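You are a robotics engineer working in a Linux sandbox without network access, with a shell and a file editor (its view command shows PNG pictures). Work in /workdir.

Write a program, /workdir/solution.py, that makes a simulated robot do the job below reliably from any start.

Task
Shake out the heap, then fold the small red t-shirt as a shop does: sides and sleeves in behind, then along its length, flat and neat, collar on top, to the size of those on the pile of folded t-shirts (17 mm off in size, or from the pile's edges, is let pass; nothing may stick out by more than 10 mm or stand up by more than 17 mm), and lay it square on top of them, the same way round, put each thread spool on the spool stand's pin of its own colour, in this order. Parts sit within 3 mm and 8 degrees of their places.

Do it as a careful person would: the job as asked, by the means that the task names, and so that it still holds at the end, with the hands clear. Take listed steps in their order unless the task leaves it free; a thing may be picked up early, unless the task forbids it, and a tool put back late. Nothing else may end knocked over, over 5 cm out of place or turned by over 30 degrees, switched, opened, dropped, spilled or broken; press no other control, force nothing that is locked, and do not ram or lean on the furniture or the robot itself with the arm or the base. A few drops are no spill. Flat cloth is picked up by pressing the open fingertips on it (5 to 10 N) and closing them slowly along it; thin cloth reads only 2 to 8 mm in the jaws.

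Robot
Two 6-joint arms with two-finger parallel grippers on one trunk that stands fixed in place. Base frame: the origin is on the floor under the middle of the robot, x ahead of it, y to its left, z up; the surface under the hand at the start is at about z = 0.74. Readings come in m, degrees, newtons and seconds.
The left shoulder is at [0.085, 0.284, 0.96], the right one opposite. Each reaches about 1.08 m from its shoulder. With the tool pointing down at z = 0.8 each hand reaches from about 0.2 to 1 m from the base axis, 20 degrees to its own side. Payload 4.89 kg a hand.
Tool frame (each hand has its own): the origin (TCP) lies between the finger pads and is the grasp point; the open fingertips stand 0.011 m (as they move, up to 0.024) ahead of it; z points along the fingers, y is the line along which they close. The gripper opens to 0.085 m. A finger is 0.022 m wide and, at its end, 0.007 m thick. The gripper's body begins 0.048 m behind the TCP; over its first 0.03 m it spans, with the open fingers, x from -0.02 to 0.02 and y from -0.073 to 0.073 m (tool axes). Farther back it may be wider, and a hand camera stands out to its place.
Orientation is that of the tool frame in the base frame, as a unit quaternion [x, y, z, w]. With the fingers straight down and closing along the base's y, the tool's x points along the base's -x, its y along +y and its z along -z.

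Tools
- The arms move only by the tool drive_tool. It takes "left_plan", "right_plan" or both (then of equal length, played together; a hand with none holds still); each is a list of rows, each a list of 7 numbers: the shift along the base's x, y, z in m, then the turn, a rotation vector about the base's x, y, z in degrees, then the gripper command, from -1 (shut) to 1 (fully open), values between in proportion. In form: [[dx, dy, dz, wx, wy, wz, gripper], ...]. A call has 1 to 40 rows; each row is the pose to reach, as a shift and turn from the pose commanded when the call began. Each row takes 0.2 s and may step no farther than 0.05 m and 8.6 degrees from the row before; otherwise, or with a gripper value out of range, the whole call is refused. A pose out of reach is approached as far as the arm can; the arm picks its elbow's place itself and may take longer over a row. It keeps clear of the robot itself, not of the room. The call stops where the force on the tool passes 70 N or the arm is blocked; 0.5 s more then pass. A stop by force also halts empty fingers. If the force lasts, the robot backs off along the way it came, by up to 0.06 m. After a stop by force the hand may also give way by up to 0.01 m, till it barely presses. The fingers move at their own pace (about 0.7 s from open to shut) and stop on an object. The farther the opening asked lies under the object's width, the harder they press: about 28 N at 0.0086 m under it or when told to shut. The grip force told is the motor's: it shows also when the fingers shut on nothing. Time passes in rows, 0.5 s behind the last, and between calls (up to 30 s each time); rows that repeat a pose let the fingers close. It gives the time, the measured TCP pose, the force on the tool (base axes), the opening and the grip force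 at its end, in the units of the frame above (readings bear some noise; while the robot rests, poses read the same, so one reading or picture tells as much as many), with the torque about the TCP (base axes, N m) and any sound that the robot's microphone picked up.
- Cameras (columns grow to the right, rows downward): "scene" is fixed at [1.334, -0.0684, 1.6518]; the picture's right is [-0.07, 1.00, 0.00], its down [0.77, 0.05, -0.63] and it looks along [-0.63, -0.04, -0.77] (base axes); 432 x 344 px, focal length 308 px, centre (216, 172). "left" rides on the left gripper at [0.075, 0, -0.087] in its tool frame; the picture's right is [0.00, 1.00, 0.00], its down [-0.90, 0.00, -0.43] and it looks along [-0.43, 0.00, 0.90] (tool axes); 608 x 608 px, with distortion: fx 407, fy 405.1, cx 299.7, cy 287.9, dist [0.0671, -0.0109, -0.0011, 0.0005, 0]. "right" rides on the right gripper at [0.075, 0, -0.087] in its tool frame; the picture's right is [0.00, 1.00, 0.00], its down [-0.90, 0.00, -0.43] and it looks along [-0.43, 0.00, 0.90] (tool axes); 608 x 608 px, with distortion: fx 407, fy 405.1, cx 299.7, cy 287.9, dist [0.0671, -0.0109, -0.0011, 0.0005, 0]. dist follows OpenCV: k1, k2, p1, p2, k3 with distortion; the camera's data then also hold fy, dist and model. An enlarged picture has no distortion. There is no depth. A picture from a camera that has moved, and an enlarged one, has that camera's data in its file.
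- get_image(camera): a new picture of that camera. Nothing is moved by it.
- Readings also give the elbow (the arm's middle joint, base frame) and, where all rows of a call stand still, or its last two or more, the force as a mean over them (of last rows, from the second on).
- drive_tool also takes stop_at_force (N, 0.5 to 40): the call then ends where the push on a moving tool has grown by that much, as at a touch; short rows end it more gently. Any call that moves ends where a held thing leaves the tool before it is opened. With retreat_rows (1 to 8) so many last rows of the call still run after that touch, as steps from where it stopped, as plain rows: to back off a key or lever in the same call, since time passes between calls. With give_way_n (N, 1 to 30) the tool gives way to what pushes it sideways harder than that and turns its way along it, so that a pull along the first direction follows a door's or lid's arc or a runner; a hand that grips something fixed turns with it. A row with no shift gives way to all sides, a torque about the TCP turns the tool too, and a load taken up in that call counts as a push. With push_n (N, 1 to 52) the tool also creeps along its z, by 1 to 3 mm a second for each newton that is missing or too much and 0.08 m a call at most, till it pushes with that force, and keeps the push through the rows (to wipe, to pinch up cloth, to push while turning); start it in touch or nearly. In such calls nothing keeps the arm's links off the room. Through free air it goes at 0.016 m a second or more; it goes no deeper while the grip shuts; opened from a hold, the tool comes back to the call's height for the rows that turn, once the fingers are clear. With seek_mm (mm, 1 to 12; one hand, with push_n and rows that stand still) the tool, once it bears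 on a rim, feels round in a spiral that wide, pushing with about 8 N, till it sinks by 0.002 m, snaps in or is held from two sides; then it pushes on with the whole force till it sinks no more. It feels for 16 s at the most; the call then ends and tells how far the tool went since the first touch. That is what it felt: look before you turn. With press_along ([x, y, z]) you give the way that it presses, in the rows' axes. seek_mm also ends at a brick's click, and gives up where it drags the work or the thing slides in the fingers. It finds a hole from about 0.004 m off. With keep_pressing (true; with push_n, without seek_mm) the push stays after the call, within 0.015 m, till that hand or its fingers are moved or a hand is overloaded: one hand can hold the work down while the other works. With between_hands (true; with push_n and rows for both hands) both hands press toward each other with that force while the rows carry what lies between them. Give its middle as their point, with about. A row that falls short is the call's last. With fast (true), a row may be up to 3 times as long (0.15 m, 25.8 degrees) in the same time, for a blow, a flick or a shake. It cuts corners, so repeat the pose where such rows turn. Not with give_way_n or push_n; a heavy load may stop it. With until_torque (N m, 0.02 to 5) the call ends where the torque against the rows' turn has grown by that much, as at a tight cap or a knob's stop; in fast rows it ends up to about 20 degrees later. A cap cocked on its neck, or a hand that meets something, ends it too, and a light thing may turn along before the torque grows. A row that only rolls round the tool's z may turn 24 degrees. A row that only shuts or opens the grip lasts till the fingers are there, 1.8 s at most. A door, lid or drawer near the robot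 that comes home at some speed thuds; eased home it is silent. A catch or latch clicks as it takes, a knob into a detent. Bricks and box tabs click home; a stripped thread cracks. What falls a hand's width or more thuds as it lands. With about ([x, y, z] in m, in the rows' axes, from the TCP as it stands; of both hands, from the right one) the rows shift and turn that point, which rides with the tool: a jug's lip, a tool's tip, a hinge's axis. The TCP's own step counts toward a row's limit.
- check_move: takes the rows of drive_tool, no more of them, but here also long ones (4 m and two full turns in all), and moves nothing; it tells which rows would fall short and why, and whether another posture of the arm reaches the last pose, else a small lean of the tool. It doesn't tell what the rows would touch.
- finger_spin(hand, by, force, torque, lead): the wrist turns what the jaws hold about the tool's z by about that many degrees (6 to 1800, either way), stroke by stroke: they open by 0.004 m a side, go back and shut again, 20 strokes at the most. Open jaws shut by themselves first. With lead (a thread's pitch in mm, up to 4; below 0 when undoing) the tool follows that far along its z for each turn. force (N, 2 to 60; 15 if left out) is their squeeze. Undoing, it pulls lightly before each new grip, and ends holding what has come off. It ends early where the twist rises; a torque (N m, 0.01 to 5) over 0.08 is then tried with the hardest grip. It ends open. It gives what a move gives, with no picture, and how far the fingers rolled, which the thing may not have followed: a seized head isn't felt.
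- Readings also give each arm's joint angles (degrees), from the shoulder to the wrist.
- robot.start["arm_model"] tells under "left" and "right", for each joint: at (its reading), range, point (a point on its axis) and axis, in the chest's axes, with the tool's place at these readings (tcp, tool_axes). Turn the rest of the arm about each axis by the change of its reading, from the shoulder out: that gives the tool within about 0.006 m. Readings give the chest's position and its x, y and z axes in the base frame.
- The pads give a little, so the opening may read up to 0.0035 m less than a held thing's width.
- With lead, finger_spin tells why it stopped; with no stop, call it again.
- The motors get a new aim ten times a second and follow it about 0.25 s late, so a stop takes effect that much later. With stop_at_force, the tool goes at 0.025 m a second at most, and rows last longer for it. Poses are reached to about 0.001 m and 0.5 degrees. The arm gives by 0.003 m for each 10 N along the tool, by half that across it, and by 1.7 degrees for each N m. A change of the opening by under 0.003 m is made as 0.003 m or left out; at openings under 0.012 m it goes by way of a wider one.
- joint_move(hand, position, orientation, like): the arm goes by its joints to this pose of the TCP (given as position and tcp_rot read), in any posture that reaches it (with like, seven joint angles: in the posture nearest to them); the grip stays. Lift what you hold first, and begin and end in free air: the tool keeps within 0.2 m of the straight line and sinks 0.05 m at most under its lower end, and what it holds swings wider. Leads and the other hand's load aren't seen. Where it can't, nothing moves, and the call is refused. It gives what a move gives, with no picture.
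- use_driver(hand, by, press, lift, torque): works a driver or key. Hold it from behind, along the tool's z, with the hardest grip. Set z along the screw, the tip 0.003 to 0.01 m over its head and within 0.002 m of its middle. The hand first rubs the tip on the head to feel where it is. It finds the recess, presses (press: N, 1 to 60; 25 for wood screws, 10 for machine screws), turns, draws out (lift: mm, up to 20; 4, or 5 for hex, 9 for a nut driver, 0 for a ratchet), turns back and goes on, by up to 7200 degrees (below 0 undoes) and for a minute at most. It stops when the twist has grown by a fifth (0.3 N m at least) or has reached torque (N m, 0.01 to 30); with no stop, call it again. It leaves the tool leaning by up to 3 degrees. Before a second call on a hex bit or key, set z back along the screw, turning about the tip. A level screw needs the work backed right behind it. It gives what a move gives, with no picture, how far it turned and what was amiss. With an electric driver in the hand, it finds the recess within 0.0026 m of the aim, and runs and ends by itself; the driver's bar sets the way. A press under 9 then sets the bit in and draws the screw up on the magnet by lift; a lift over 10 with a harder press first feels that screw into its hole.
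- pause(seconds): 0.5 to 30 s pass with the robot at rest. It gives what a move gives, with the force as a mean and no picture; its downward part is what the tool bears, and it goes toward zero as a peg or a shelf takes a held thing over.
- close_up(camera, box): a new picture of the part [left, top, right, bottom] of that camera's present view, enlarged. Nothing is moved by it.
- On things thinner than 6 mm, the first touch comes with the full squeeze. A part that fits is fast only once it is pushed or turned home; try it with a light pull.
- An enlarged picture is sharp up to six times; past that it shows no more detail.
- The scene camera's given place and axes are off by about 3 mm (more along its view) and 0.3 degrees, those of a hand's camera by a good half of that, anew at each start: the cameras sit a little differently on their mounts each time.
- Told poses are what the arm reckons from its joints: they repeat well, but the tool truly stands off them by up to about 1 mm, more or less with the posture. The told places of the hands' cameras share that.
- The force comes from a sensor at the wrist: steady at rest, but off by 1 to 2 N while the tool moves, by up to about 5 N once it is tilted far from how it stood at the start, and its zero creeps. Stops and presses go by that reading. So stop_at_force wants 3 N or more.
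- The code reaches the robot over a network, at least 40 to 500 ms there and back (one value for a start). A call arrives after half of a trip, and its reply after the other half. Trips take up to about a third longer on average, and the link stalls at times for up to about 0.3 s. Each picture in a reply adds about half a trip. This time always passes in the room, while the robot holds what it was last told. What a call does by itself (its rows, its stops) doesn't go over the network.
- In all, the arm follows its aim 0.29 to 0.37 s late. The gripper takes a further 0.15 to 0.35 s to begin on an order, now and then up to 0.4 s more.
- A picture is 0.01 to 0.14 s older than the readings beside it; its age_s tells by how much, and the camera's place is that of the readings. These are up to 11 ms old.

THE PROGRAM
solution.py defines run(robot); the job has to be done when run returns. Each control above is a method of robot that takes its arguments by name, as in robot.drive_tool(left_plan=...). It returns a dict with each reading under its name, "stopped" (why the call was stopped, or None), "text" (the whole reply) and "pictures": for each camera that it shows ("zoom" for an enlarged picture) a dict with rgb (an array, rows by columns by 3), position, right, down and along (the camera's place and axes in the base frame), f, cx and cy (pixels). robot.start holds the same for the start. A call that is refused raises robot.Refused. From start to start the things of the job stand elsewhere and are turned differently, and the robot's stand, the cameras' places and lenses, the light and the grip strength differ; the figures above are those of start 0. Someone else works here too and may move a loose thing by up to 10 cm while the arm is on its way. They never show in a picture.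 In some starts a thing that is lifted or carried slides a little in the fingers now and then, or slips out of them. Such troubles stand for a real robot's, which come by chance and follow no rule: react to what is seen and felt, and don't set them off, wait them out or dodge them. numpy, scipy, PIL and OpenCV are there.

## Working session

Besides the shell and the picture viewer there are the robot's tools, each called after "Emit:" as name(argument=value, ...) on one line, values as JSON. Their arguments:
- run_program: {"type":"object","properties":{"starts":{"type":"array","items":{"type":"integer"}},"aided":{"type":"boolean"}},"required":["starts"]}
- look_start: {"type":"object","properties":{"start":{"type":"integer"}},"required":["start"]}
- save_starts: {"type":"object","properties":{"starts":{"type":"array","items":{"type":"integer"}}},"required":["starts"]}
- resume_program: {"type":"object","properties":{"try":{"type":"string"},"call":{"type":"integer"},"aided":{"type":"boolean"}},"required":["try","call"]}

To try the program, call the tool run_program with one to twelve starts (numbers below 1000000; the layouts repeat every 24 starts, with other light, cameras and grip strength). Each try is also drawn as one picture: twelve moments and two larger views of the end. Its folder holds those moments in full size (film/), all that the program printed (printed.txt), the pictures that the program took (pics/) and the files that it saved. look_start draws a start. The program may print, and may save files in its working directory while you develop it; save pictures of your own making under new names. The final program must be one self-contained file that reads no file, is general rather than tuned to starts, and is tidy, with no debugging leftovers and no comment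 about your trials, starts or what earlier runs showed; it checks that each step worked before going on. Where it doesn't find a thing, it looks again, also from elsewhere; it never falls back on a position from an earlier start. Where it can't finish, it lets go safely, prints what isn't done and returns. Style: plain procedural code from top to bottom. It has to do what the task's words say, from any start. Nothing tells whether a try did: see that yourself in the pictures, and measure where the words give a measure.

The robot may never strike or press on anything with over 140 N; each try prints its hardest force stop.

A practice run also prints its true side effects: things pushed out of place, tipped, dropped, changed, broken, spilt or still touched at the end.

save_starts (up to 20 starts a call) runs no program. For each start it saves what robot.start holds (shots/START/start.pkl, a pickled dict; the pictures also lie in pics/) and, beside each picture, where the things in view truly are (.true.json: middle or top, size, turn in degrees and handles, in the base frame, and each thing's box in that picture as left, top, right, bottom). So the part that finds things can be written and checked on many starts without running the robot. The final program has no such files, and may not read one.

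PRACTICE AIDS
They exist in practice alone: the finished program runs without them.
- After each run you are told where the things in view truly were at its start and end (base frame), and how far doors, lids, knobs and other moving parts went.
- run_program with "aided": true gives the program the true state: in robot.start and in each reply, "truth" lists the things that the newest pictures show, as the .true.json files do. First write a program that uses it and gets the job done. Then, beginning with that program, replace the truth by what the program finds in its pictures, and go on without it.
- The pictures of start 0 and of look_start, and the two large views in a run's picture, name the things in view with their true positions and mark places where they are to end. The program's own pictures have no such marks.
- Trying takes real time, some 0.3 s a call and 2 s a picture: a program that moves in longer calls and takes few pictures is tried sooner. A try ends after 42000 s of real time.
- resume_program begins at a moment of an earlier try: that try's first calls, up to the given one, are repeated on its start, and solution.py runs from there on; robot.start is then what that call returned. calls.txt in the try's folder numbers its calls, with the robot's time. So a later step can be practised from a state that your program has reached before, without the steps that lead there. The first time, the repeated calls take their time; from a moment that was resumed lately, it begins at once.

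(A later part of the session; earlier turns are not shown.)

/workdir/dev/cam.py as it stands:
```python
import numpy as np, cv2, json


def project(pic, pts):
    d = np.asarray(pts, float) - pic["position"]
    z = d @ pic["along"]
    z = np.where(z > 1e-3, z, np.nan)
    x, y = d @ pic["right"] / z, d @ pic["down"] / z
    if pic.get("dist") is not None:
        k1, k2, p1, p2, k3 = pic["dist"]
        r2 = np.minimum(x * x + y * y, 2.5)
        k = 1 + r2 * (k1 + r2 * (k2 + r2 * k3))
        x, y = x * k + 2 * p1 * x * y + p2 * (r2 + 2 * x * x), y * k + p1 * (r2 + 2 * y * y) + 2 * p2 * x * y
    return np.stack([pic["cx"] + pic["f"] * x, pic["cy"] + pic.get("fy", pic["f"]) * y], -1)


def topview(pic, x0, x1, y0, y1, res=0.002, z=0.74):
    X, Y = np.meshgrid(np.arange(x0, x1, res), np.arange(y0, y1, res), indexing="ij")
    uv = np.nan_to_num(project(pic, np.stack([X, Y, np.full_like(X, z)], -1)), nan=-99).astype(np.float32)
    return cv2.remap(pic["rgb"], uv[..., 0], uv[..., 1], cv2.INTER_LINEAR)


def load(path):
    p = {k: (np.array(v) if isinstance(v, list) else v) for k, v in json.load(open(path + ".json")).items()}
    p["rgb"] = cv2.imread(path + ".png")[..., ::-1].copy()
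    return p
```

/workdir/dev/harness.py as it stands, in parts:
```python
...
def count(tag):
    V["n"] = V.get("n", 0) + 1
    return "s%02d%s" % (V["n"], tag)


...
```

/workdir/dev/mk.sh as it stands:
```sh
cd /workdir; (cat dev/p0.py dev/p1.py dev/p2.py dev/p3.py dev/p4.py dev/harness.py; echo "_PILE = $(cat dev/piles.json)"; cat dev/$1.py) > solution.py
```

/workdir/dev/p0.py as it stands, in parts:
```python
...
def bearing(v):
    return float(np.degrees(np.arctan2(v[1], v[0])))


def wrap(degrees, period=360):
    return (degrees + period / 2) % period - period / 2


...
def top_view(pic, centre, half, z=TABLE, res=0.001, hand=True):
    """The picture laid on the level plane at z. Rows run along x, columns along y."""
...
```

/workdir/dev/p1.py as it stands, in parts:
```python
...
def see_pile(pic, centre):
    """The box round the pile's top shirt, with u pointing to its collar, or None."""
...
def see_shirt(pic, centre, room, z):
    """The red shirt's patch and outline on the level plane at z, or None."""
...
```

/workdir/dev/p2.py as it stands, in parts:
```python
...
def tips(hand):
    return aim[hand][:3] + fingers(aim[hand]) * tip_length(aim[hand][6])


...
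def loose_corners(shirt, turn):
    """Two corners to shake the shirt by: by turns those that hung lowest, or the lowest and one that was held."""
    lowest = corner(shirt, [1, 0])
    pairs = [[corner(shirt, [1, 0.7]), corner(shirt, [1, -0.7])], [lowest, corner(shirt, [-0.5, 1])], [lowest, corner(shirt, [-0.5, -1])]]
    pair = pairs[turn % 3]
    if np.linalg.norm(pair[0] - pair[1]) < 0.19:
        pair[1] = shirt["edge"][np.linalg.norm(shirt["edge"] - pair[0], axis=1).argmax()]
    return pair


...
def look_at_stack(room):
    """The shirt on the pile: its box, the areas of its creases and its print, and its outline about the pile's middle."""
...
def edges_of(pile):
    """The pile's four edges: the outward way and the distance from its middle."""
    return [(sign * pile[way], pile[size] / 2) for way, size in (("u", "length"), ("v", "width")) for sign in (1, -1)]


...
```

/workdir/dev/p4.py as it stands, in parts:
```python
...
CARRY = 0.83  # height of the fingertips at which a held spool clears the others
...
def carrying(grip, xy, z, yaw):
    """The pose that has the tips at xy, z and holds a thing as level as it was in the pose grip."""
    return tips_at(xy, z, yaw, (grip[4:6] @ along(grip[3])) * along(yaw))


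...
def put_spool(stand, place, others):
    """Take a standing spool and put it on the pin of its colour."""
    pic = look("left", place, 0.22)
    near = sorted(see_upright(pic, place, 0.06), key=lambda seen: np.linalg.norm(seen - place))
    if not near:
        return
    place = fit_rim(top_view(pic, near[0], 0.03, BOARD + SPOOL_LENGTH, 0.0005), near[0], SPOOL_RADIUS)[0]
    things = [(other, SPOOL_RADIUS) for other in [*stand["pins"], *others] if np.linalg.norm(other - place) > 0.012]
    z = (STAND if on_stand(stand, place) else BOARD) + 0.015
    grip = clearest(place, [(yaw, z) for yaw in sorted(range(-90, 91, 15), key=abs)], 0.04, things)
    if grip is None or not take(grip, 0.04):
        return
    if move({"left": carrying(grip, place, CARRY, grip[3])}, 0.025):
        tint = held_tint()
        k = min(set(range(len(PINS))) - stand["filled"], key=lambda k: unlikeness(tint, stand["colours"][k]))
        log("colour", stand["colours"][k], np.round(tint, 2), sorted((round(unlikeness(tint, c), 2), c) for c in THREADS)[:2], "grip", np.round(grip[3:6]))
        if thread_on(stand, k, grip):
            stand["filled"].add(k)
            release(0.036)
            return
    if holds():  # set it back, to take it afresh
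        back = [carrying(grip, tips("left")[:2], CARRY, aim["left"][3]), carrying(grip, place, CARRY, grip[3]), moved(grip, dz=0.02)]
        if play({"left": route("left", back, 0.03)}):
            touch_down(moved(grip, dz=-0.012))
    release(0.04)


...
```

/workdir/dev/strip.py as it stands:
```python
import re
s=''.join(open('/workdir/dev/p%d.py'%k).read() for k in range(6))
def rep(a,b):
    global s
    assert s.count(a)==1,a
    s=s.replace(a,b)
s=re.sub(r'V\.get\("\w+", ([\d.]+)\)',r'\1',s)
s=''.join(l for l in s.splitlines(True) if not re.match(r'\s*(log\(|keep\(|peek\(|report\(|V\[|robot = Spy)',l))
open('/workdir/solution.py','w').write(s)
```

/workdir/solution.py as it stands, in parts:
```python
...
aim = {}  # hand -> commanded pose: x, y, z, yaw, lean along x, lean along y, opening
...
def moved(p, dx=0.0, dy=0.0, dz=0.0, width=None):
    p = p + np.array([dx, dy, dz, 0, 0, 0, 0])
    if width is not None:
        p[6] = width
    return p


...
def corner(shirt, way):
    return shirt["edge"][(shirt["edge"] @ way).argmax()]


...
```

```bash
cd /workdir; python3 - <<'E'
def edit(f,pairs):
    s=open(f).read()
    for a,b in pairs:
        assert s.count(a)==1,a
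        s=s.replace(a,b)
    open(f,'w').write(s)
edit('dev/p2.py',[('''corner(shirt, [1, -0.7])], [lowest''','''corner(shirt, [1, -0.7])],
             [lowest''')])
edit('dev/p4.py',[('''        back = [carrying(grip, tips("left")[:2], CARRY, aim["left"][3]), carrying(grip, place, CARRY, grip[3]), moved(grip, dz=0.02)]
''','''        back = [carrying(grip, tips("left")[:2], CARRY, aim["left"][3]), carrying(grip, place, CARRY, grip[3]),
                moved(grip, dz=0.02)]
''')])
E
python3 dev/strip.py; python3 -c "import solution"; rm -rf __pycache__; cp solution.py dev/final_a.py; md5sum solution.py; tail -40 solution.py
```

```text
5ce58495180e0199fec7364939c63ea5  solution.py
            place = stand_up(room, stand, *found, patches, attempt % 3 == 2)
            if place is not None:
                put_spool(stand, place, patches)
    missing = [colour for k, colour in enumerate(stand["colours"]) if k not in stand["filled"]]
    raise Stuck("these spools are not on their pins: " + ", ".join(missing))


# ---------------------------------------------------------------- the job

def give_up(room):
    """Put down whatever the hands still hold."""
    if aim["left"][6] == 0 and (holds() or holds(SPOOL_LENGTH)):
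        spot = (room["collar"][0] + 0.1, room["left"] - 0.15)
        move({"left": tips_at(spot, CARRY)}, 0.03)
        touch_down(tips_at(spot, TABLE + 0.001))
        release(0.05)
    set_down(room)


def run(the_robot):
    global robot
    robot = the_robot
    for memory in (aim, base, camera_shift):
        memory.clear()
    note(robot.start)
    for hand in HANDS:
        aim[hand] = measured(hand)
        base[hand] = np.array(reading["chest position"]) + [0.06, 0.42 * SIDE[hand], 0]
    to_do, room = ["the red shirt folded on the pile", "the spools on their pins"], None
    try:
        room = survey()
        do_shirt(room)
        to_do.pop(0)
        move(room["rest"])
        put_spools(room)
        print("Done.")
    except (Stuck, robot.Refused) as why:
        print("Not done: %s (%s)." % (", ".join(to_do), why))
        if room:
            give_up(room)
```

Emit:
run_program(starts=[112,113,114,115,116,117,118,119,120,121,122,123], aided=false)

```text
start 112: the program ran to its end; ended at 581 s after 256 calls; force stops 0; side effects: none; picture: runs/026_start112/film.png
truly, at the start (base frame, m): small red t-shirt middle [1.001, -0.394, 0.772], its own corners (two of the hem, then the upper outer ends) [[0.93, -0.428, 0.741], [0.994, -0.394, 0.741], [1.084, -0.467, 0.741], [0.921, -0.344, 0.741]], the middle of its top edge [1.087, -0.384, 0.745], 20% lying open; red thread spool middle [0.583, 0.262, 0.767], turned -76.0 degrees; orange thread spool middle [0.689, 0.235, 0.767], turned 177.0 degrees; yellow thread spool middle [0.623, 0.346, 0.767], turned 90.0 degrees; green thread spool middle [0.614, 0.177, 0.752], turned 6.0 degrees; blue thread spool middle [0.511, 0.372, 0.752], turned -79.0 degrees; purple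 thread spool middle [0.677, 0.346, 0.767], turned 90.0 degrees; black thread spool middle [0.635, 0.257, 0.767], turned -14.0 degrees; grey sewing board middle [0.705, 0.29, 0.744], turned -90.0 degrees; spool stand middle [0.797, 0.29, 0.77], turned -90.0 degrees; folded t-shirt middle [0.646, -0.43, 0.771], turned -106.0 degrees; folded t-shirt middle [0.656, -0.429, 0.75], turned -108.0 degrees
truly, at the end (base frame, m): small red t-shirt middle [0.636, -0.421, 0.795], its own corners (two of the hem, then the upper outer ends) [[0.744, -0.433, 0.786], [0.728, -0.468, 0.793], [0.649, -0.37, 0.79], [0.674, -0.444, 0.803]], the middle of its top edge [0.744, -0.448, 0.793], 25% lying open; red thread spool middle [0.758, 0.344, 0.781], turned -77.0 degrees; orange thread spool middle [0.756, 0.29, 0.781], turned 179.0 degrees; yellow thread spool middle [0.757, 0.236, 0.781], turned 90.0 degrees; green thread spool middle [0.797, 0.318, 0.781], turned -72.0 degrees; blue thread spool middle [0.797, 0.263, 0.781], turned 0.0 degrees; purple thread spool middle [0.837, 0.344, 0.781], turned 90.0 degrees; black thread spool middle [0.837, 0.236, 0.781], turned -13.0 degrees; grey sewing board middle [0.705, 0.29, 0.744], turned -90.0 degrees; spool stand middle [0.797, 0.29, 0.77], turned -90.0 degrees; folded t-shirt middle [0.646, -0.43, 0.771], turned -106.0 degrees; folded t-shirt middle [0.656, -0.429, 0.75], turned -108.0 degrees
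Done.

start 113: the program ran to its end; ended at 497 s after 217 calls; force stops 0; side effects: none; picture: runs/026_start113/film.png
truly, at the start (base frame, m): small red t-shirt middle [0.778, -0.371, 0.772], its own corners (two of the hem, then the upper outer ends) [[0.7, -0.387, 0.741], [0.77, -0.369, 0.741], [0.841, -0.462, 0.741], [0.712, -0.303, 0.741]], the middle of its top edge [0.864, -0.382, 0.745], 20% lying open; red thread spool middle [0.368, 0.39, 0.767], turned 90.0 degrees; orange thread spool middle [0.558, 0.269, 0.758], turned -118.0 degrees; yellow thread spool middle [0.412, 0.463, 0.767], turned -152.0 degrees; green thread spool middle [0.327, 0.311, 0.758], turned 102.0 degrees; blue thread spool middle [0.368, 0.446, 0.767], turned 90.0 degrees; purple thread spool middle [0.477, 0.446, 0.767], turned 90.0 degrees; black thread spool middle [0.432, 0.364, 0.767], turned -131.0 degrees; grey sewing board middle [0.505, 0.39, 0.744], turned -90.0 degrees; spool stand middle [0.597, 0.39, 0.77], turned -90.0 degrees; folded t-shirt middle [0.486, -0.348, 0.771], turned -89.0 degrees; folded t-shirt middle [0.496, -0.344, 0.75], turned -91.0 degrees
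truly, at the end (base frame, m): small red t-shirt middle [0.478, -0.346, 0.796], its own corners (two of the hem, then the upper outer ends) [[0.561, -0.34, 0.786], [0.563, -0.379, 0.787], [0.508, -0.305, 0.798], [0.542, -0.39, 0.803]], the middle of its top edge [0.592, -0.333, 0.783], 27% lying open; red thread spool middle [0.557, 0.444, 0.781], turned 90.0 degrees; orange thread spool middle [0.557, 0.389, 0.781], turned -117.0 degrees; yellow thread spool middle [0.558, 0.336, 0.781], turned -144.0 degrees; green thread spool middle [0.598, 0.417, 0.781], turned 12.0 degrees; blue thread spool middle [0.597, 0.362, 0.781], turned 90.0 degrees; purple thread spool middle [0.638, 0.444, 0.781], turned 90.0 degrees; black thread spool middle [0.637, 0.336, 0.781], turned -132.0 degrees; folded t-shirt middle [0.482, -0.35, 0.771], turned -90.0 degrees; grey sewing board middle [0.505, 0.39, 0.744], turned -90.0 degrees; spool stand middle [0.597, 0.39, 0.77], turned -90.0 degrees; folded t-shirt middle [0.496, -0.344, 0.75], turned -91.0 degrees
Done.

start 114: the program ran to its end; ended at 538 s after 255 calls; force stops 0; side effects: none; picture: runs/026_start114/film.png
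truly, at the start (base frame, m): small red t-shirt middle [0.974, -0.488, 0.772], its own corners (two of the hem, then the upper outer ends) [[0.895, -0.495, 0.741], [0.967, -0.484, 0.741], [1.027, -0.584, 0.741], [0.915, -0.413, 0.741]], the middle of its top edge [1.058, -0.507, 0.745], 20% lying open; red thread spool middle [0.507, 0.252, 0.767], turned 68.0 degrees; orange thread spool middle [0.627, 0.216, 0.767], turned 62.0 degrees; yellow thread spool middle [0.573, 0.296, 0.767], turned 90.0 degrees; green thread spool middle [0.518, 0.184, 0.767], turned 90.0 degrees; blue thread spool middle [0.458, 0.322, 0.752], turned -95.0 degrees; purple thread spool middle [0.623, 0.323, 0.767], turned -128.0 degrees; black thread spool middle [0.573, 0.24, 0.767], turned 90.0 degrees; grey sewing board middle [0.655, 0.24, 0.744], turned -90.0 degrees; spool stand middle [0.747, 0.24, 0.77], turned -90.0 degrees; folded t-shirt middle [0.613, -0.484, 0.771], turned -84.0 degrees; folded t-shirt middle [0.625, -0.476, 0.75], turned -87.0 degrees
truly, at the end (base frame, m): small red t-shirt middle [0.604, -0.487, 0.794], its own corners (two of the hem, then the upper outer ends) [[0.694, -0.446, 0.797], [0.691, -0.482, 0.789], [0.633, -0.419, 0.792], [0.646, -0.545, 0.8]], the middle of its top edge [0.717, -0.48, 0.783], 27% lying open; red thread spool middle [0.707, 0.296, 0.781], turned 70.0 degrees; orange thread spool middle [0.708, 0.242, 0.781], turned 73.0 degrees; yellow thread spool middle [0.706, 0.188, 0.781], turned 90.0 degrees; green thread spool middle [0.747, 0.268, 0.781], turned 90.0 degrees; blue thread spool middle [0.748, 0.214, 0.781], turned 144.0 degrees; purple thread spool middle [0.788, 0.295, 0.781], turned -128.0 degrees; black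 thread spool middle [0.786, 0.188, 0.781], turned 90.0 degrees; grey sewing board middle [0.655, 0.24, 0.744], turned -90.0 degrees; spool stand middle [0.747, 0.241, 0.77], turned -90.0 degrees; folded t-shirt middle [0.613, -0.484, 0.771], turned -84.0 degrees; folded t-shirt middle [0.625, -0.476, 0.75], turned -87.0 degrees
Done.

start 115: the program ran to its end; ended at 487 s after 229 calls; force stops 0; side effects: none; picture: runs/026_start115/film.png
truly, at the start (base frame, m): small red t-shirt middle [0.947, -0.458, 0.772], its own corners (two of the hem, then the upper outer ends) [[0.869, -0.475, 0.741], [0.94, -0.456, 0.741], [1.011, -0.548, 0.741], [0.88, -0.39, 0.741]], the middle of its top edge [1.033, -0.467, 0.745], 20% lying open; red thread spool middle [0.518, 0.24, 0.767], turned 90.0 degrees; orange thread spool middle [0.655, 0.133, 0.752], turned -3.0 degrees; yellow thread spool middle [0.559, 0.302, 0.767], turned -124.0 degrees; green thread spool middle [0.534, 0.166, 0.767], turned -165.0 degrees; blue thread spool middle [0.503, 0.292, 0.767], turned -85.0 degrees; purple thread spool middle [0.627, 0.296, 0.767], turned 90.0 degrees; black thread spool middle [0.61, 0.213, 0.767], turned 71.0 degrees; spool stand middle [0.747, 0.24, 0.77], turned -90.0 degrees; grey sewing board middle [0.655, 0.24, 0.744], turned -90.0 degrees; folded t-shirt middle [0.615, -0.47, 0.771], turned -90.0 degrees; folded t-shirt middle [0.625, -0.467, 0.75], turned -93.0 degrees
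truly, at the end (base frame, m): small red t-shirt middle [0.61, -0.467, 0.797], its own corners (two of the hem, then the upper outer ends) [[0.723, -0.421, 0.781], [0.693, -0.477, 0.794], [0.645, -0.419, 0.792], [0.673, -0.52, 0.799]], the middle of its top edge [0.72, -0.466, 0.783], 26% lying open; red thread spool middle [0.706, 0.294, 0.781], turned 90.0 degrees; orange thread spool middle [0.706, 0.24, 0.781], turned -35.0 degrees; yellow thread spool middle [0.707, 0.186, 0.781], turned -124.0 degrees; green thread spool middle [0.747, 0.267, 0.781], turned -165.0 degrees; blue thread spool middle [0.748, 0.213, 0.781], turned -84.0 degrees; purple thread spool middle [0.787, 0.294, 0.781], turned 90.0 degrees; black thread spool middle [0.787, 0.186, 0.781], turned 71.0 degrees; grey sewing board middle [0.655, 0.24, 0.744], turned -90.0 degrees; spool stand middle [0.747, 0.24, 0.77], turned -90.0 degrees; folded t-shirt middle [0.608, -0.471, 0.771], turned -89.0 degrees; folded t-shirt middle [0.624, -0.467, 0.75], turned -93.0 degrees
Done.

start 116: the program ran to its end; ended at 497 s after 213 calls; force stops 0; side effects: none; picture: runs/026_start116/film.png
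truly, at the start (base frame, m): small red t-shirt middle [0.741, -0.751, 0.772], its own corners (two of the hem, then the upper outer ends) [[0.667, -0.779, 0.741], [0.734, -0.75, 0.741], [0.818, -0.831, 0.741], [0.666, -0.694, 0.741]], the middle of its top edge [0.828, -0.748, 0.745], 21% lying open; red thread spool middle [0.318, 0.04, 0.767], turned 90.0 degrees; orange thread spool middle [0.506, -0.071, 0.758], turned -130.0 degrees; yellow thread spool middle [0.373, 0.096, 0.767], turned 90.0 degrees; green thread spool middle [0.291, -0.012, 0.767], turned 158.0 degrees; blue thread spool middle [0.311, 0.109, 0.767], turned -151.0 degrees; purple thread spool middle [0.427, 0.096, 0.767], turned 90.0 degrees; black thread spool middle [0.407, 0.048, 0.767], turned -8.0 degrees; spool stand middle [0.547, 0.04, 0.77], turned -90.0 degrees; grey sewing board middle [0.455, 0.04, 0.744], turned -90.0 degrees; folded t-shirt middle [0.39, -0.686, 0.771], turned -76.0 degrees
truly, at the end (base frame, m): small red t-shirt middle [0.383, -0.685, 0.795], its own corners (two of the hem, then the upper outer ends) [[0.464, -0.639, 0.788], [0.51, -0.7, 0.79], [0.381, -0.668, 0.798], [0.441, -0.708, 0.8]], the middle of its top edge [0.48, -0.637, 0.783], 27% lying open; red thread spool middle [0.508, 0.094, 0.781], turned 90.0 degrees; orange thread spool middle [0.507, 0.04, 0.781], turned -130.0 degrees; yellow thread spool middle [0.507, -0.014, 0.781], turned 90.0 degrees; green thread spool middle [0.547, 0.067, 0.781], turned 158.0 degrees; blue thread spool middle [0.547, 0.013, 0.781], turned -151.0 degrees; purple thread spool middle [0.586, 0.094, 0.781], turned 90.0 degrees; black thread spool middle [0.587, -0.014, 0.781], turned -7.0 degrees;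 folded t-shirt middle [0.39, -0.688, 0.771], turned -78.0 degrees; grey sewing board middle [0.455, 0.04, 0.744], turned -90.0 degrees; spool stand middle [0.547, 0.04, 0.77], turned -90.0 degrees; folded t-shirt middle [0.4, -0.673, 0.75], turned -79.0 degrees
Done.

start 117: the program ran to its end; ended at 700 s after 288 calls; force stops 0; side effects: none; picture: runs/026_start117/film.png
truly, at the start (base frame, m): small red t-shirt middle [0.98, -0.375, 0.772], its own corners (two of the hem, then the upper outer ends) [[0.904, -0.353, 0.741], [0.975, -0.369, 0.741], [0.994, -0.484, 0.741], [0.954, -0.284, 0.741]], the middle of its top edge [1.052, -0.424, 0.745], 20% lying open; red thread spool middle [0.518, 0.34, 0.767], turned 90.0 degrees; orange thread spool middle [0.645, 0.221, 0.758], turned 79.0 degrees; yellow thread spool middle [0.58, 0.451, 0.752], turned -175.0 degrees; green thread spool middle [0.512, 0.231, 0.752], turned -3.0 degrees; blue thread spool middle [0.492, 0.391, 0.767], turned -11.0 degrees; purple thread spool middle [0.625, 0.423, 0.767], turned -84.0 degrees; black thread spool middle [0.573, 0.34, 0.767], turned 90.0 degrees; grey sewing board middle [0.655, 0.34, 0.744], turned -90.0 degrees; spool stand middle [0.747, 0.34, 0.77], turned -90.0 degrees
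truly, at the end (base frame, m): small red t-shirt middle [0.588, -0.407, 0.795], its own corners (two of the hem, then the upper outer ends) [[0.686, -0.331, 0.791], [0.682, -0.388, 0.788], [0.596, -0.35, 0.798], [0.606, -0.425, 0.799]], the middle of its top edge [0.694, -0.376, 0.784], 25% lying open; red thread spool middle [0.707, 0.395, 0.781], turned 87.0 degrees; orange thread spool middle [0.708, 0.34, 0.781], turned 78.0 degrees; yellow thread spool middle [0.707, 0.286, 0.781], turned 144.0 degrees; green thread spool middle [0.748, 0.367, 0.781], turned 0.0 degrees; blue thread spool middle [0.747, 0.313, 0.781], turned -11.0 degrees; purple thread spool middle [0.787, 0.394, 0.781], turned -83.0 degrees; black thread spool middle [0.787, 0.286, 0.781], turned 90.0 degrees; grey sewing board middle [0.655, 0.34, 0.744], turned -90.0 degrees; spool stand middle [0.747, 0.34, 0.77], turned -90.0 degrees; folded t-shirt middle [0.602, -0.411, 0.771], turned -77.0 degrees; folded t-shirt middle [0.612, -0.399, 0.75], turned -79.0 degrees
Done.

start 118: the program ran to its end; ended at 576 s after 237 calls; force stops 0; side effects: none; picture: runs/026_start118/film.png
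truly, at the start (base frame, m): small red t-shirt middle [0.971, -0.36, 0.772], its own corners (two of the hem, then the upper outer ends) [[0.894, -0.343, 0.741], [0.966, -0.355, 0.741], [0.992, -0.468, 0.741], [0.94, -0.271, 0.741]], the middle of its top edge [1.046, -0.404, 0.745], 21% lying open; red thread spool middle [0.518, 0.34, 0.767], turned 90.0 degrees; orange thread spool middle [0.648, 0.301, 0.767], turned -137.0 degrees; yellow thread spool middle [0.57, 0.415, 0.767], turned 15.0 degrees; green thread spool middle [0.533, 0.271, 0.767], turned 170.0 degrees; blue thread spool middle [0.482, 0.442, 0.752], turned 39.0 degrees; purple thread spool middle [0.631, 0.423, 0.767], turned -158.0 degrees; black thread spool middle [0.598, 0.336, 0.767], turned -125.0 degrees; grey sewing board middle [0.655, 0.34, 0.744], turned -90.0 degrees; spool stand middle [0.747, 0.34, 0.77], turned -90.0 degrees; folded t-shirt middle [0.585, -0.403, 0.771], turned -85.0 degrees; folded t-shirt middle [0.597, -0.395, 0.75], turned -87.0 degrees
truly, at the end (base frame, m): small red t-shirt middle [0.573, -0.399, 0.795], its own corners (two of the hem, then the upper outer ends) [[0.677, -0.347, 0.785], [0.655, -0.405, 0.789], [0.594, -0.35, 0.794], [0.611, -0.446, 0.798]], the middle of its top edge [0.686, -0.388, 0.783], 26% lying open; red thread spool middle [0.707, 0.394, 0.781], turned 92.0 degrees; orange thread spool middle [0.707, 0.341, 0.781], turned -138.0 degrees; yellow thread spool middle [0.707, 0.286, 0.781], turned 10.0 degrees; green thread spool middle [0.747, 0.367, 0.781], turned 171.0 degrees; blue thread spool middle [0.747, 0.313, 0.781], turned -34.0 degrees; purple thread spool middle [0.787, 0.394, 0.781], turned -158.0 degrees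; black thread spool middle [0.787, 0.286, 0.781], turned -114.0 degrees; grey sewing board middle [0.655, 0.34, 0.744], turned -90.0 degrees; spool stand middle [0.747, 0.34, 0.77], turned -90.0 degrees; folded t-shirt middle [0.585, -0.405, 0.771], turned -85.0 degrees; folded t-shirt middle [0.597, -0.395, 0.75], turned -87.0 degrees
Done.

start 119: the program ran to its end; ended at 452 s after 217 calls; force stops 0; side effects: none; picture: runs/026_start119/film.png
truly, at the start (base frame, m): small red t-shirt middle [0.815, -0.32, 0.772], its own corners (two of the hem, then the upper outer ends) [[0.736, -0.323, 0.741], [0.809, -0.316, 0.741], [0.862, -0.42, 0.741], [0.762, -0.242, 0.741]], the middle of its top edge [0.899, -0.344, 0.745], 21% lying open; red thread spool middle [0.342, 0.384, 0.767], turned 179.0 degrees; orange thread spool middle [0.432, 0.261, 0.758], turned -168.0 degrees; yellow thread spool middle [0.423, 0.446, 0.767], turned 90.0 degrees; green thread spool middle [0.362, 0.31, 0.767], turned 7.0 degrees; blue thread spool middle [0.346, 0.446, 0.767], turned 119.0 degrees; purple thread spool middle [0.501, 0.451, 0.767], turned -118.0 degrees; black thread spool middle [0.413, 0.359, 0.767], turned -105.0 degrees; spool stand middle [0.597, 0.39, 0.77], turned -90.0 degrees; grey sewing board middle [0.505, 0.39, 0.744], turned -90.0 degrees; folded t-shirt middle [0.51, -0.337, 0.771], turned -107.0 degrees; folded t-shirt middle [0.52, -0.336, 0.75], turned -109.0 degrees
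truly, at the end (base frame, m): small red t-shirt middle [0.492, -0.328, 0.797], its own corners (two of the hem, then the upper outer ends) [[0.584, -0.312, 0.788], [0.594, -0.366, 0.784], [0.501, -0.273, 0.795], [0.525, -0.381, 0.801]], the middle of its top edge [0.604, -0.358, 0.784], 25% lying open; red thread spool middle [0.557, 0.444, 0.781], turned 180.0 degrees; orange thread spool middle [0.557, 0.39, 0.781], turned -171.0 degrees; yellow thread spool middle [0.557, 0.336, 0.781], turned 90.0 degrees; green thread spool middle [0.597, 0.417, 0.781], turned -2.0 degrees; blue thread spool middle [0.598, 0.363, 0.781], turned 118.0 degrees; purple thread spool middle [0.637, 0.444, 0.781], turned -117.0 degrees; black thread spool middle [0.638, 0.335, 0.781], turned -108.0 degrees; folded t-shirt middle [0.51, -0.34, 0.771], turned -108.0 degrees; grey sewing board middle [0.505, 0.39, 0.744], turned -90.0 degrees; spool stand middle [0.597, 0.39, 0.77], turned -90.0 degrees; folded t-shirt middle [0.52, -0.336, 0.75], turned -109.0 degrees
Done.

start 120: the program ran to its end; ended at 532 s after 227 calls; force stops 0; side effects: none; picture: runs/026_start120/film.png
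truly, at the start (base frame, m): small red t-shirt middle [0.994, -0.391, 0.772], its own corners (two of the hem, then the upper outer ends) [[0.917, -0.371, 0.741], [0.988, -0.386, 0.741], [1.011, -0.5, 0.741], [0.964, -0.301, 0.741]], the middle of its top edge [1.067, -0.438, 0.745], 21% lying open; red thread spool middle [0.55, 0.305, 0.767], turned 8.0 degrees; orange thread spool middle [0.67, 0.172, 0.752], turned 2.0 degrees; yellow thread spool middle [0.623, 0.346, 0.767], turned 90.0 degrees; green thread spool middle [0.582, 0.228, 0.767], turned 85.0 degrees; blue thread spool middle [0.568, 0.346, 0.767], turned 90.0 degrees; purple thread spool middle [0.677, 0.346, 0.767], turned 90.0 degrees; black thread spool middle [0.623, 0.29, 0.767], turned 90.0 degrees; grey sewing board middle [0.705, 0.29, 0.744], turned -90.0 degrees; spool stand middle [0.797, 0.29, 0.77], turned -90.0 degrees; folded t-shirt middle [0.664, -0.458, 0.771], turned -90.0 degrees; folded t-shirt middle [0.674, -0.455, 0.75], turned -92.0 degrees
truly, at the end (base frame, m): small red t-shirt middle [0.656, -0.456, 0.795], its own corners (two of the hem, then the upper outer ends) [[0.761, -0.418, 0.786], [0.728, -0.472, 0.787], [0.691, -0.398, 0.797], [0.703, -0.514, 0.802]], the middle of its top edge [0.772, -0.452, 0.783], 27% lying open; red thread spool middle [0.758, 0.344, 0.781], turned 8.0 degrees; orange thread spool middle [0.757, 0.291, 0.781], turned 36.0 degrees; yellow thread spool middle [0.757, 0.236, 0.781], turned 90.0 degrees; green thread spool middle [0.798, 0.317, 0.781], turned 82.0 degrees; blue thread spool middle [0.797, 0.264, 0.781], turned 61.0 degrees; purple thread spool middle [0.837, 0.344, 0.781], turned 90.0 degrees; black thread spool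 middle [0.837, 0.236, 0.781], turned 90.0 degrees; grey sewing board middle [0.705, 0.29, 0.744], turned -90.0 degrees; spool stand middle [0.797, 0.29, 0.77], turned -90.0 degrees; folded t-shirt middle [0.664, -0.458, 0.771], turned -90.0 degrees; folded t-shirt middle [0.674, -0.455, 0.75], turned -92.0 degrees
Done.

start 121: the program ran to its end; ended at 476 s after 213 calls; force stops 0; side effects: none; picture: runs/026_start121/film.png
truly, at the start (base frame, m): small red t-shirt middle [0.898, -0.492, 0.772], its own corners (two of the hem, then the upper outer ends) [[0.82, -0.473, 0.741], [0.892, -0.487, 0.741], [0.916, -0.601, 0.741], [0.867, -0.402, 0.741]], the middle of its top edge [0.971, -0.538, 0.745], 21% lying open; red thread spool middle [0.468, 0.19, 0.767], turned 90.0 degrees; orange thread spool middle [0.621, 0.071, 0.758], turned -118.0 degrees; yellow thread spool middle [0.495, 0.262, 0.767], turned -133.0 degrees; green thread spool middle [0.449, 0.131, 0.767], turned 104.0 degrees; blue thread spool middle [0.445, 0.26, 0.767], turned -49.0 degrees; purple thread spool middle [0.577, 0.246, 0.767], turned 90.0 degrees; black thread spool middle [0.512, 0.16, 0.767], turned 68.0 degrees; folded t-shirt middle [0.537, -0.536, 0.771], turned -103.0 degrees; spool stand middle [0.697, 0.19, 0.77], turned -90.0 degrees; folded t-shirt middle [0.547, -0.537, 0.75], turned -105.0 degrees; grey sewing board middle [0.605, 0.19, 0.744], turned -90.0 degrees
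truly, at the end (base frame, m): small red t-shirt middle [0.521, -0.536, 0.794], its own corners (two of the hem, then the upper outer ends) [[0.609, -0.534, 0.79], [0.61, -0.567, 0.787], [0.562, -0.495, 0.795], [0.552, -0.589, 0.796]], the middle of its top edge [0.634, -0.566, 0.783], 27% lying open; red thread spool middle [0.658, 0.244, 0.781], turned 90.0 degrees; orange thread spool middle [0.657, 0.189, 0.781], turned -117.0 degrees; yellow thread spool middle [0.657, 0.136, 0.781], turned -133.0 degrees; green thread spool middle [0.698, 0.217, 0.781], turned 107.0 degrees; blue thread spool middle [0.697, 0.163, 0.781], turned -49.0 degrees; purple thread spool middle [0.737, 0.244, 0.781], turned 90.0 degrees; black thread spool middle [0.738, 0.137, 0.781], turned 71.0 degrees; grey sewing board middle [0.605, 0.19, 0.744], turned -90.0 degrees; folded t-shirt middle [0.537, -0.532, 0.771], turned -100.0 degrees; spool stand middle [0.697, 0.19, 0.77], turned -90.0 degrees; folded t-shirt middle [0.547, -0.537, 0.75], turned -105.0 degrees
Done.

start 122: the program ran to its end; ended at 559 s after 241 calls; force stops 0; side effects: none; picture: runs/026_start122/film.png
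truly, at the start (base frame, m): small red t-shirt middle [0.798, -0.351, 0.772], its own corners (two of the hem, then the upper outer ends) [[0.724, -0.322, 0.741], [0.794, -0.345, 0.741], [0.803, -0.461, 0.741], [0.78, -0.258, 0.741]], the middle of its top edge [0.866, -0.406, 0.745], 20% lying open; red thread spool middle [0.346, 0.407, 0.767], turned -92.0 degrees; orange thread spool middle [0.477, 0.334, 0.767], turned 90.0 degrees; yellow thread spool middle [0.423, 0.446, 0.767], turned 90.0 degrees; green thread spool middle [0.311, 0.328, 0.752], turned -89.0 degrees; blue thread spool middle [0.345, 0.495, 0.752], turned 12.0 degrees; purple thread spool middle [0.477, 0.446, 0.767], turned 90.0 degrees; black thread spool middle [0.455, 0.378, 0.767], turned 111.0 degrees; grey sewing board middle [0.505, 0.39, 0.744], turned -90.0 degrees; spool stand middle [0.597, 0.39, 0.77], turned -90.0 degrees; folded t-shirt middle [0.492, -0.361, 0.771], turned -95.0 degrees; folded t-shirt middle [0.502, -0.363, 0.75], turned -98.0 degrees
truly, at the end (base frame, m): small red t-shirt middle [0.476, -0.36, 0.795], its own corners (two of the hem, then the upper outer ends) [[0.555, -0.361, 0.787], [0.561, -0.369, 0.789], [0.499, -0.306, 0.79], [0.489, -0.39, 0.808]], the middle of its top edge [0.59, -0.389, 0.783], 27% lying open; red thread spool middle [0.557, 0.444, 0.781], turned -92.0 degrees; orange thread spool middle [0.557, 0.39, 0.781], turned 90.0 degrees; yellow thread spool middle [0.558, 0.337, 0.781], turned 90.0 degrees; green thread spool middle [0.597, 0.417, 0.781], turned 4.0 degrees; blue thread spool middle [0.597, 0.363, 0.781], turned 77.0 degrees; purple thread spool middle [0.637, 0.444, 0.781], turned 90.0 degrees; black thread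 spool middle [0.637, 0.336, 0.781], turned 111.0 degrees; folded t-shirt middle [0.492, -0.361, 0.771], turned -95.0 degrees; grey sewing board middle [0.505, 0.39, 0.744], turned -90.0 degrees; spool stand middle [0.597, 0.39, 0.77], turned -90.0 degrees; folded t-shirt middle [0.502, -0.363, 0.75], turned -98.0 degrees
Done.

start 123: the program ran to its end; ended at 483 s after 223 calls; force stops 0; side effects: none; picture: runs/026_start123/film.png
truly, at the start (base frame, m): small red t-shirt middle [1.033, -0.452, 0.772], its own corners (two of the hem, then the upper outer ends) [[0.956, -0.433, 0.741], [1.027, -0.447, 0.741], [1.051, -0.561, 0.741], [1.003, -0.362, 0.741]], the middle of its top edge [1.106, -0.498, 0.745], 20% lying open; red thread spool middle [0.618, 0.34, 0.767], turned 90.0 degrees; orange thread spool middle [0.7, 0.211, 0.758], turned -24.0 degrees; yellow thread spool middle [0.687, 0.417, 0.767], turned -72.0 degrees; green thread spool middle [0.578, 0.25, 0.758], turned -122.0 degrees; blue thread spool middle [0.618, 0.396, 0.767], turned 90.0 degrees; purple thread spool middle [0.727, 0.396, 0.767], turned 90.0 degrees; black thread spool middle [0.673, 0.34, 0.767], turned 90.0 degrees; grey sewing board middle [0.755, 0.34, 0.744], turned -90.0 degrees
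truly, at the end (base frame, m): small red t-shirt middle [0.752, -0.406, 0.794], its own corners (two of the hem, then the upper outer ends) [[0.862, -0.327, 0.794], [0.868, -0.393, 0.79], [0.76, -0.338, 0.797], [0.779, -0.422, 0.797]], the middle of its top edge [0.857, -0.406, 0.801], 26% lying open; red thread spool middle [0.807, 0.394, 0.781], turned 71.0 degrees; orange thread spool middle [0.807, 0.341, 0.781], turned -24.0 degrees; yellow thread spool middle [0.807, 0.287, 0.781], turned -72.0 degrees; green thread spool middle [0.847, 0.368, 0.781], turned -122.0 degrees; blue thread spool middle [0.847, 0.314, 0.781], turned 90.0 degrees; purple thread spool middle [0.887, 0.395, 0.781], turned 71.0 degrees; black thread spool middle [0.887, 0.287, 0.781], turned 90.0 degrees; grey sewing board middle [0.755, 0.34, 0.744], turned -90.0 degrees; spool stand middle [0.847, 0.34, 0.77], turned -90.0 degrees
Done.
```

```bash
cd /workdir; ls runs/026_start112 runs/026_start112/film; cat > dev/judge.py <<'E'
import sys,glob; sys.path[:0]=['/workdir/dev','/workdir']; sys.dont_write_bytecode=True
import numpy as np, cv2, solution as S
from cam import load
ims=[]
for d in sorted(glob.glob('/workdir/runs/%s_*'%sys.argv[1])):
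    fs=[f[:-4] for f in sorted(glob.glob(d+'/pics/*_right.png'))]
    last=load(fs[-1]); c=last['position'][:2]+last['along'][:2]/-last['along'][2]*(last['position'][2]-0.79)-[0.09,0]
    room=dict(near=c[0]-0.35,low=[0,-2])
    sh=S.see_shirt(last,c,room,S.PILE+0.014); c=sh['points'].mean(0)
    looks=0
    for f in fs[::-1]:
        p=load(f)
        if np.linalg.norm(p['position']-last['position'])<0.05:
            pile=S.see_pile(p,c)
            if pile and pile['whole']: break
            looks+=1
    pile['centre']=pile['centre']; S.look_at_shirt=lambda *a:sh
    st=S.look_at_stack(dict(stack=pile))
    print(d[-3:],'pile %dx%d'%(pile['length']*1e3,pile['width']*1e3),'shirt %dx%d'%(st['length']*1e3,st['width']*1e3),'turn %.1f'%S.wrap(S.bearing(st['u'])-S.bearing(pile['u'])),
          'over',[round(((st['edge']@w).max()-r)*1e3) for w,r in S.edges_of(pile)],'creases',round(st['creases']*1e6),'looks',looks,'pics',len(fs))
    v=S.top_view(last,pile['centre'],0.16,S.PILE+0.014,0.00085); im=v['rgb'].copy()
    R=pile['centre']+np.array([[a*pile['length']/2,b*pile['width']/2] for a,b in((1,1),(1,-1),(-1,-1),(-1,1))])@np.array([pile['u'],pile['v']])
    cv2.polylines(im,[((R-v['origin'])/v['res'])[:,::-1].astype(np.int32)],True,(0,0,255)); cv2.putText(im,d[-3:],(3,15),0,0.5,(255,255,0),1)
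    ims.append(im[...,::-1])
while len(ims)%4: ims.append(ims[0]*0)
cv2.imwrite('/workdir/view/j.png',np.vstack([np.hstack(ims[i:i+4]) for i in range(0,len(ims),4)]))
E
python3 dev/judge.py 026
```

```text
runs/026_start112:
calls.txt
film
film.png
pics
printed.txt
solution.py

runs/026_start112/film:
00_0s.png
01_21s.png
02_50s.png
03_81s.png
04_110s.png
05_143s.png
06_183s.png
07_231s.png
08_286s.png
09_384s.png
10_475s.png
11_581s.png
112 pile 218x180 shirt 220x173 turn 4.9 over [2, 4, 4, -1] creases 0 looks 2 pics 19
113 pile 220x181 shirt 230x182 turn 1.9 over [6, 6, 7, -4] creases 0 looks 4 pics 20
114 pile 218x180 shirt 230x176 turn -0.9 over [7, 6, -3, 1] creases 0 looks 2 pics 22
115 pile 218x178 shirt 229x181 turn 2.1 over [3, 7, 7, -3] creases 0 looks 3 pics 19
116 pile 218x180 shirt 234x188 turn 3.3 over [12, 10, 8, 2] creases 0 looks 3 pics 19
117 pile 217x178 shirt 224x170 turn -0.5 over [3, 5, 3, -11] creases 0 looks 2 pics 23
118 pile 220x181 shirt 234x179 turn 3.2 over [9, 7, 6, -2] creases 0 looks 3 pics 19
119 pile 216x177 shirt 219x178 turn 10.1 over [3, 10, 4, -6] creases 0 looks 4 pics 20
120 pile 218x179 shirt 233x179 turn -0.4 over [10, 5, 4, -3] creases 0 looks 2 pics 19
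121 pile 219x181 shirt 232x184 turn -1.5 over [3, 11, -2, 5] creases 3 looks 3 pics 19
122 pile 221x181 shirt 238x180 turn -0.6 over [6, 12, -4, 3] creases 0 looks 2 pics 18
123 pile 217x178 shirt 225x178 turn 1.1 over [0, 6, -5, 3] creases 28 looks 2 pics 20
```

View /workdir/view/j.png

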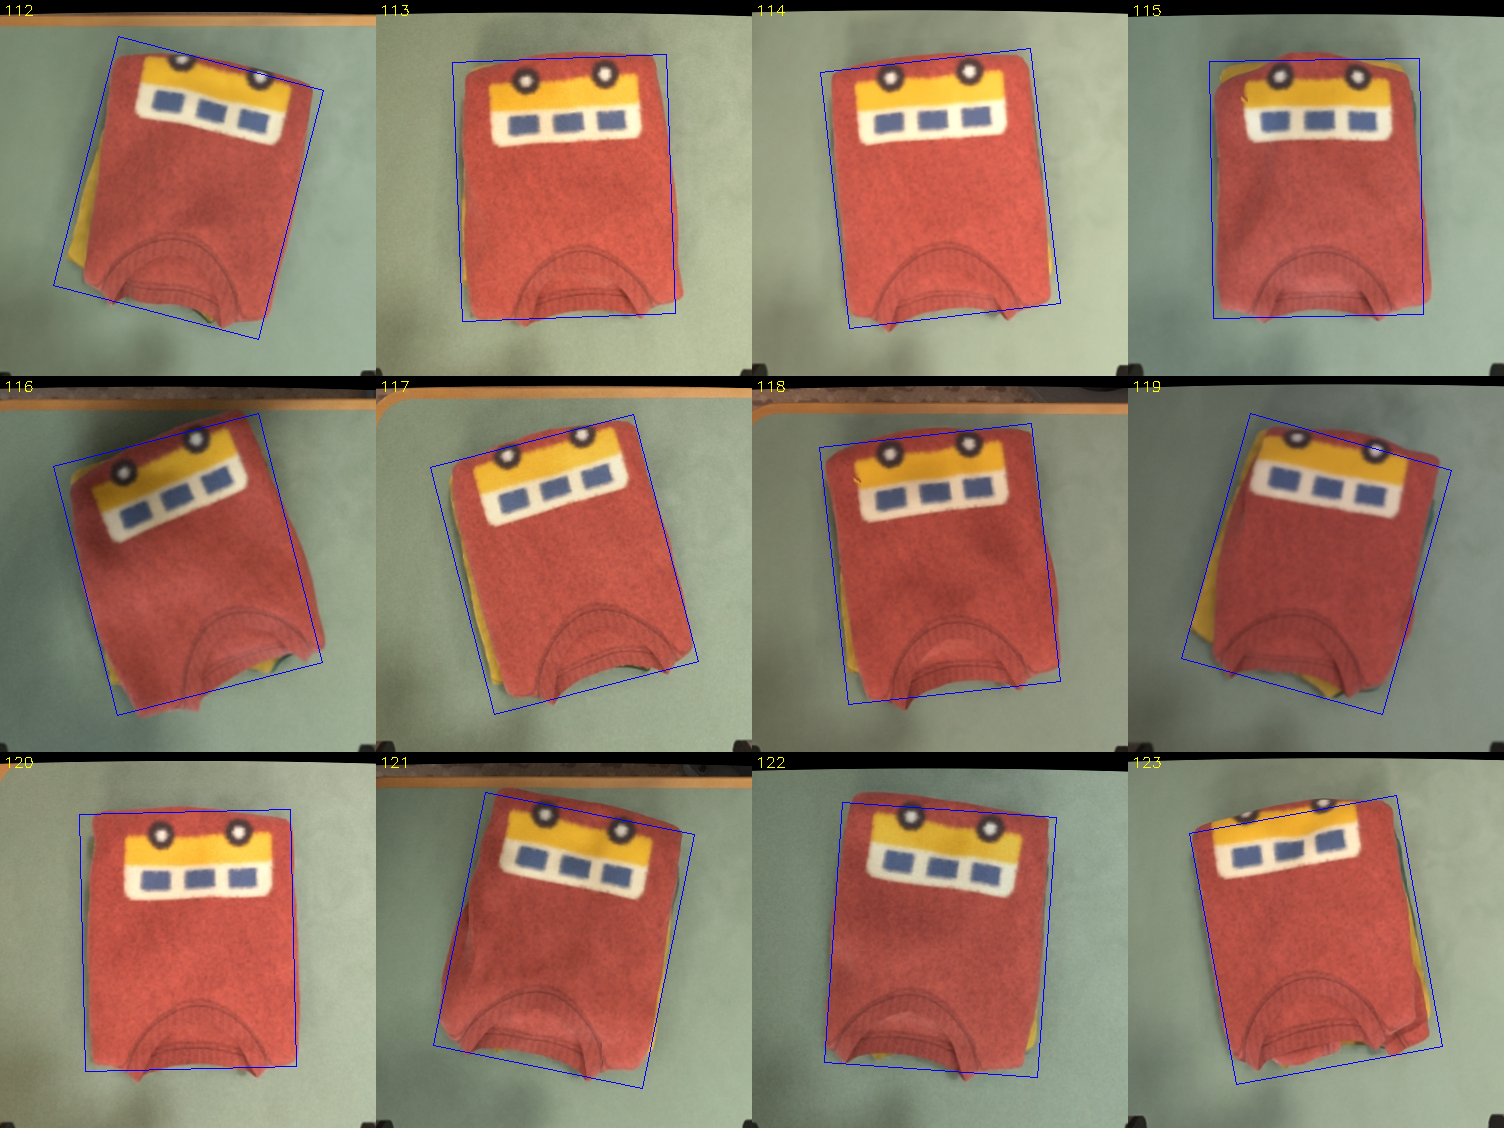

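```bash
cd /workdir; cat > dev/seq.py <<'E'
import sys,glob; sys.path[:0]=['/workdir/dev','/workdir']; sys.dont_write_bytecode=True
import numpy as np, cv2, solution as S
from cam import load
rows=[]; n=int(sys.argv[2])
for s in sys.argv[3:]:
    fs=[f[:-4] for f in sorted(glob.glob('/workdir/runs/%s_start%s/pics/*_right.png'%(sys.argv[1],s)))][-n:]
    ims=[]
    for f in fs:
        p=load(f); h=p['position'][2]-0.74
        c=p['position'][:2]+p['along'][:2]/-p['along'][2]*h-[0.21*h-0.03*(h>0.5),0]
        im=cv2.resize(S.top_view(p,c,0.28,0.745,0.001)['rgb'],(215,215),interpolation=cv2.INTER_AREA); cv2.putText(im,s+' '+f[-9:-6],(3,15),0,0.45,(255,255,0),1); ims.append(im[...,::-1])
    rows.append(np.hstack(ims))
cv2.imwrite('/workdir/view/q.png',np.vstack(rows))
E
python3 dev/seq.py 026 9 119 123 112 116 117; for d in runs/02[45]_*; do echo ${d#runs/} $(grep RESULT $d/log.txt | sed 's/.*off \[\([^]]*\)\].*/[\1]/' | tr '\n' ' '); done
```

```text
024_start28 [-2.1 1.4 3.1] [-3.1 3. 4. ]
024_start30 [-2.5 1.7 -4.2] [-3. 2.9 -2.4]
024_start31 [ 2.3 -1.1 -3.3] [ 2.1 0.9 -1.7]
024_start35 [ -0.7 -4.3 -10.3] [ 4.2 -3.7 1.2]
024_start37 [12.8 -1.1 -5.4] [13.4 -0. -6. ] [ 5.8 0.1 -5.2]
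024_start42 [ 0.3 -3.5 -2.3] [ 0.9 -3.6 -2.5]
024_start43 [-1.4 4.7 -0.2] [-0.3 5.3 0.2]
024_start44 [ 1.3 -6.7 -1.7] [ 4.3 -5.7 -0.7] [-2.1 -6.9 -0.1] [-2. -5.1 1.1]
024_start46 [-1.4 1.8 -6. ] [-1. -1.6 -0.5] [-4.3 -2. -5.9] [-3.6 0.8 -5.4] [-3.3 2.8 -3.9]
024_start47 [-0.1 -2.7 1. ] [ 3. -1.5 0.2]
024_start48 [ 4. -1.1 -1.3] [ 6.4 0.6 -0.4] [-0.1 -0.2 0.5]
024_start51 [-2.4 -1. -5. ] [ 0.5 -3.6 -0.6] [-0.1 -0.5 1.4]
025_start52 [-1.4 -7.1 -2.4] [ 0.5 -6.7 -3. ] [-0.6 -3.7 -0.4]
025_start54 [ 3.6 -0.4 0.4] [ 6.2 -0.4 1.7] [-2.6 -1.5 3.6]
025_start55 [ 2.7 -7.6 -2.9] [ 4.1 -7.7 -1.9] [ 3.7 -7.5 -0.5] [ 3.9 -7.2 -0.4] [ 0.3 -6.9 -1.1] [ 0.4 -7.1 -0.7]
025_start57 [ 2.6 -3.1 -1.3] [ 4. -2.2 -0.7]
025_start59 [ 2. -6.2 -2.4] [ 2.9 -6.3 -2.4] [ 2.7 -2.8 -0.3]
025_start61 [-1.3 -5.3 0.2] [ 0.2 -4.9 0.1]
025_start62 [-0.4 -7.2 1.8] [ 1.1 -8.2 1.3]
025_start68 [ 6.8 -8.3 -0.4] [ 8. -6.7 0. ] [ 0.8 -7.6 0.7] [ 0.4 -4. 2. ]
025_start69 [ 3.7 -3.7 -0.4] [ 4.8 -3.7 -0.6] [-2.4 -5.3 0.1]
025_start70 [-1.3 -0.9 1.4] [-0.7 -2.7 0.7]
025_start72
025_start75
```

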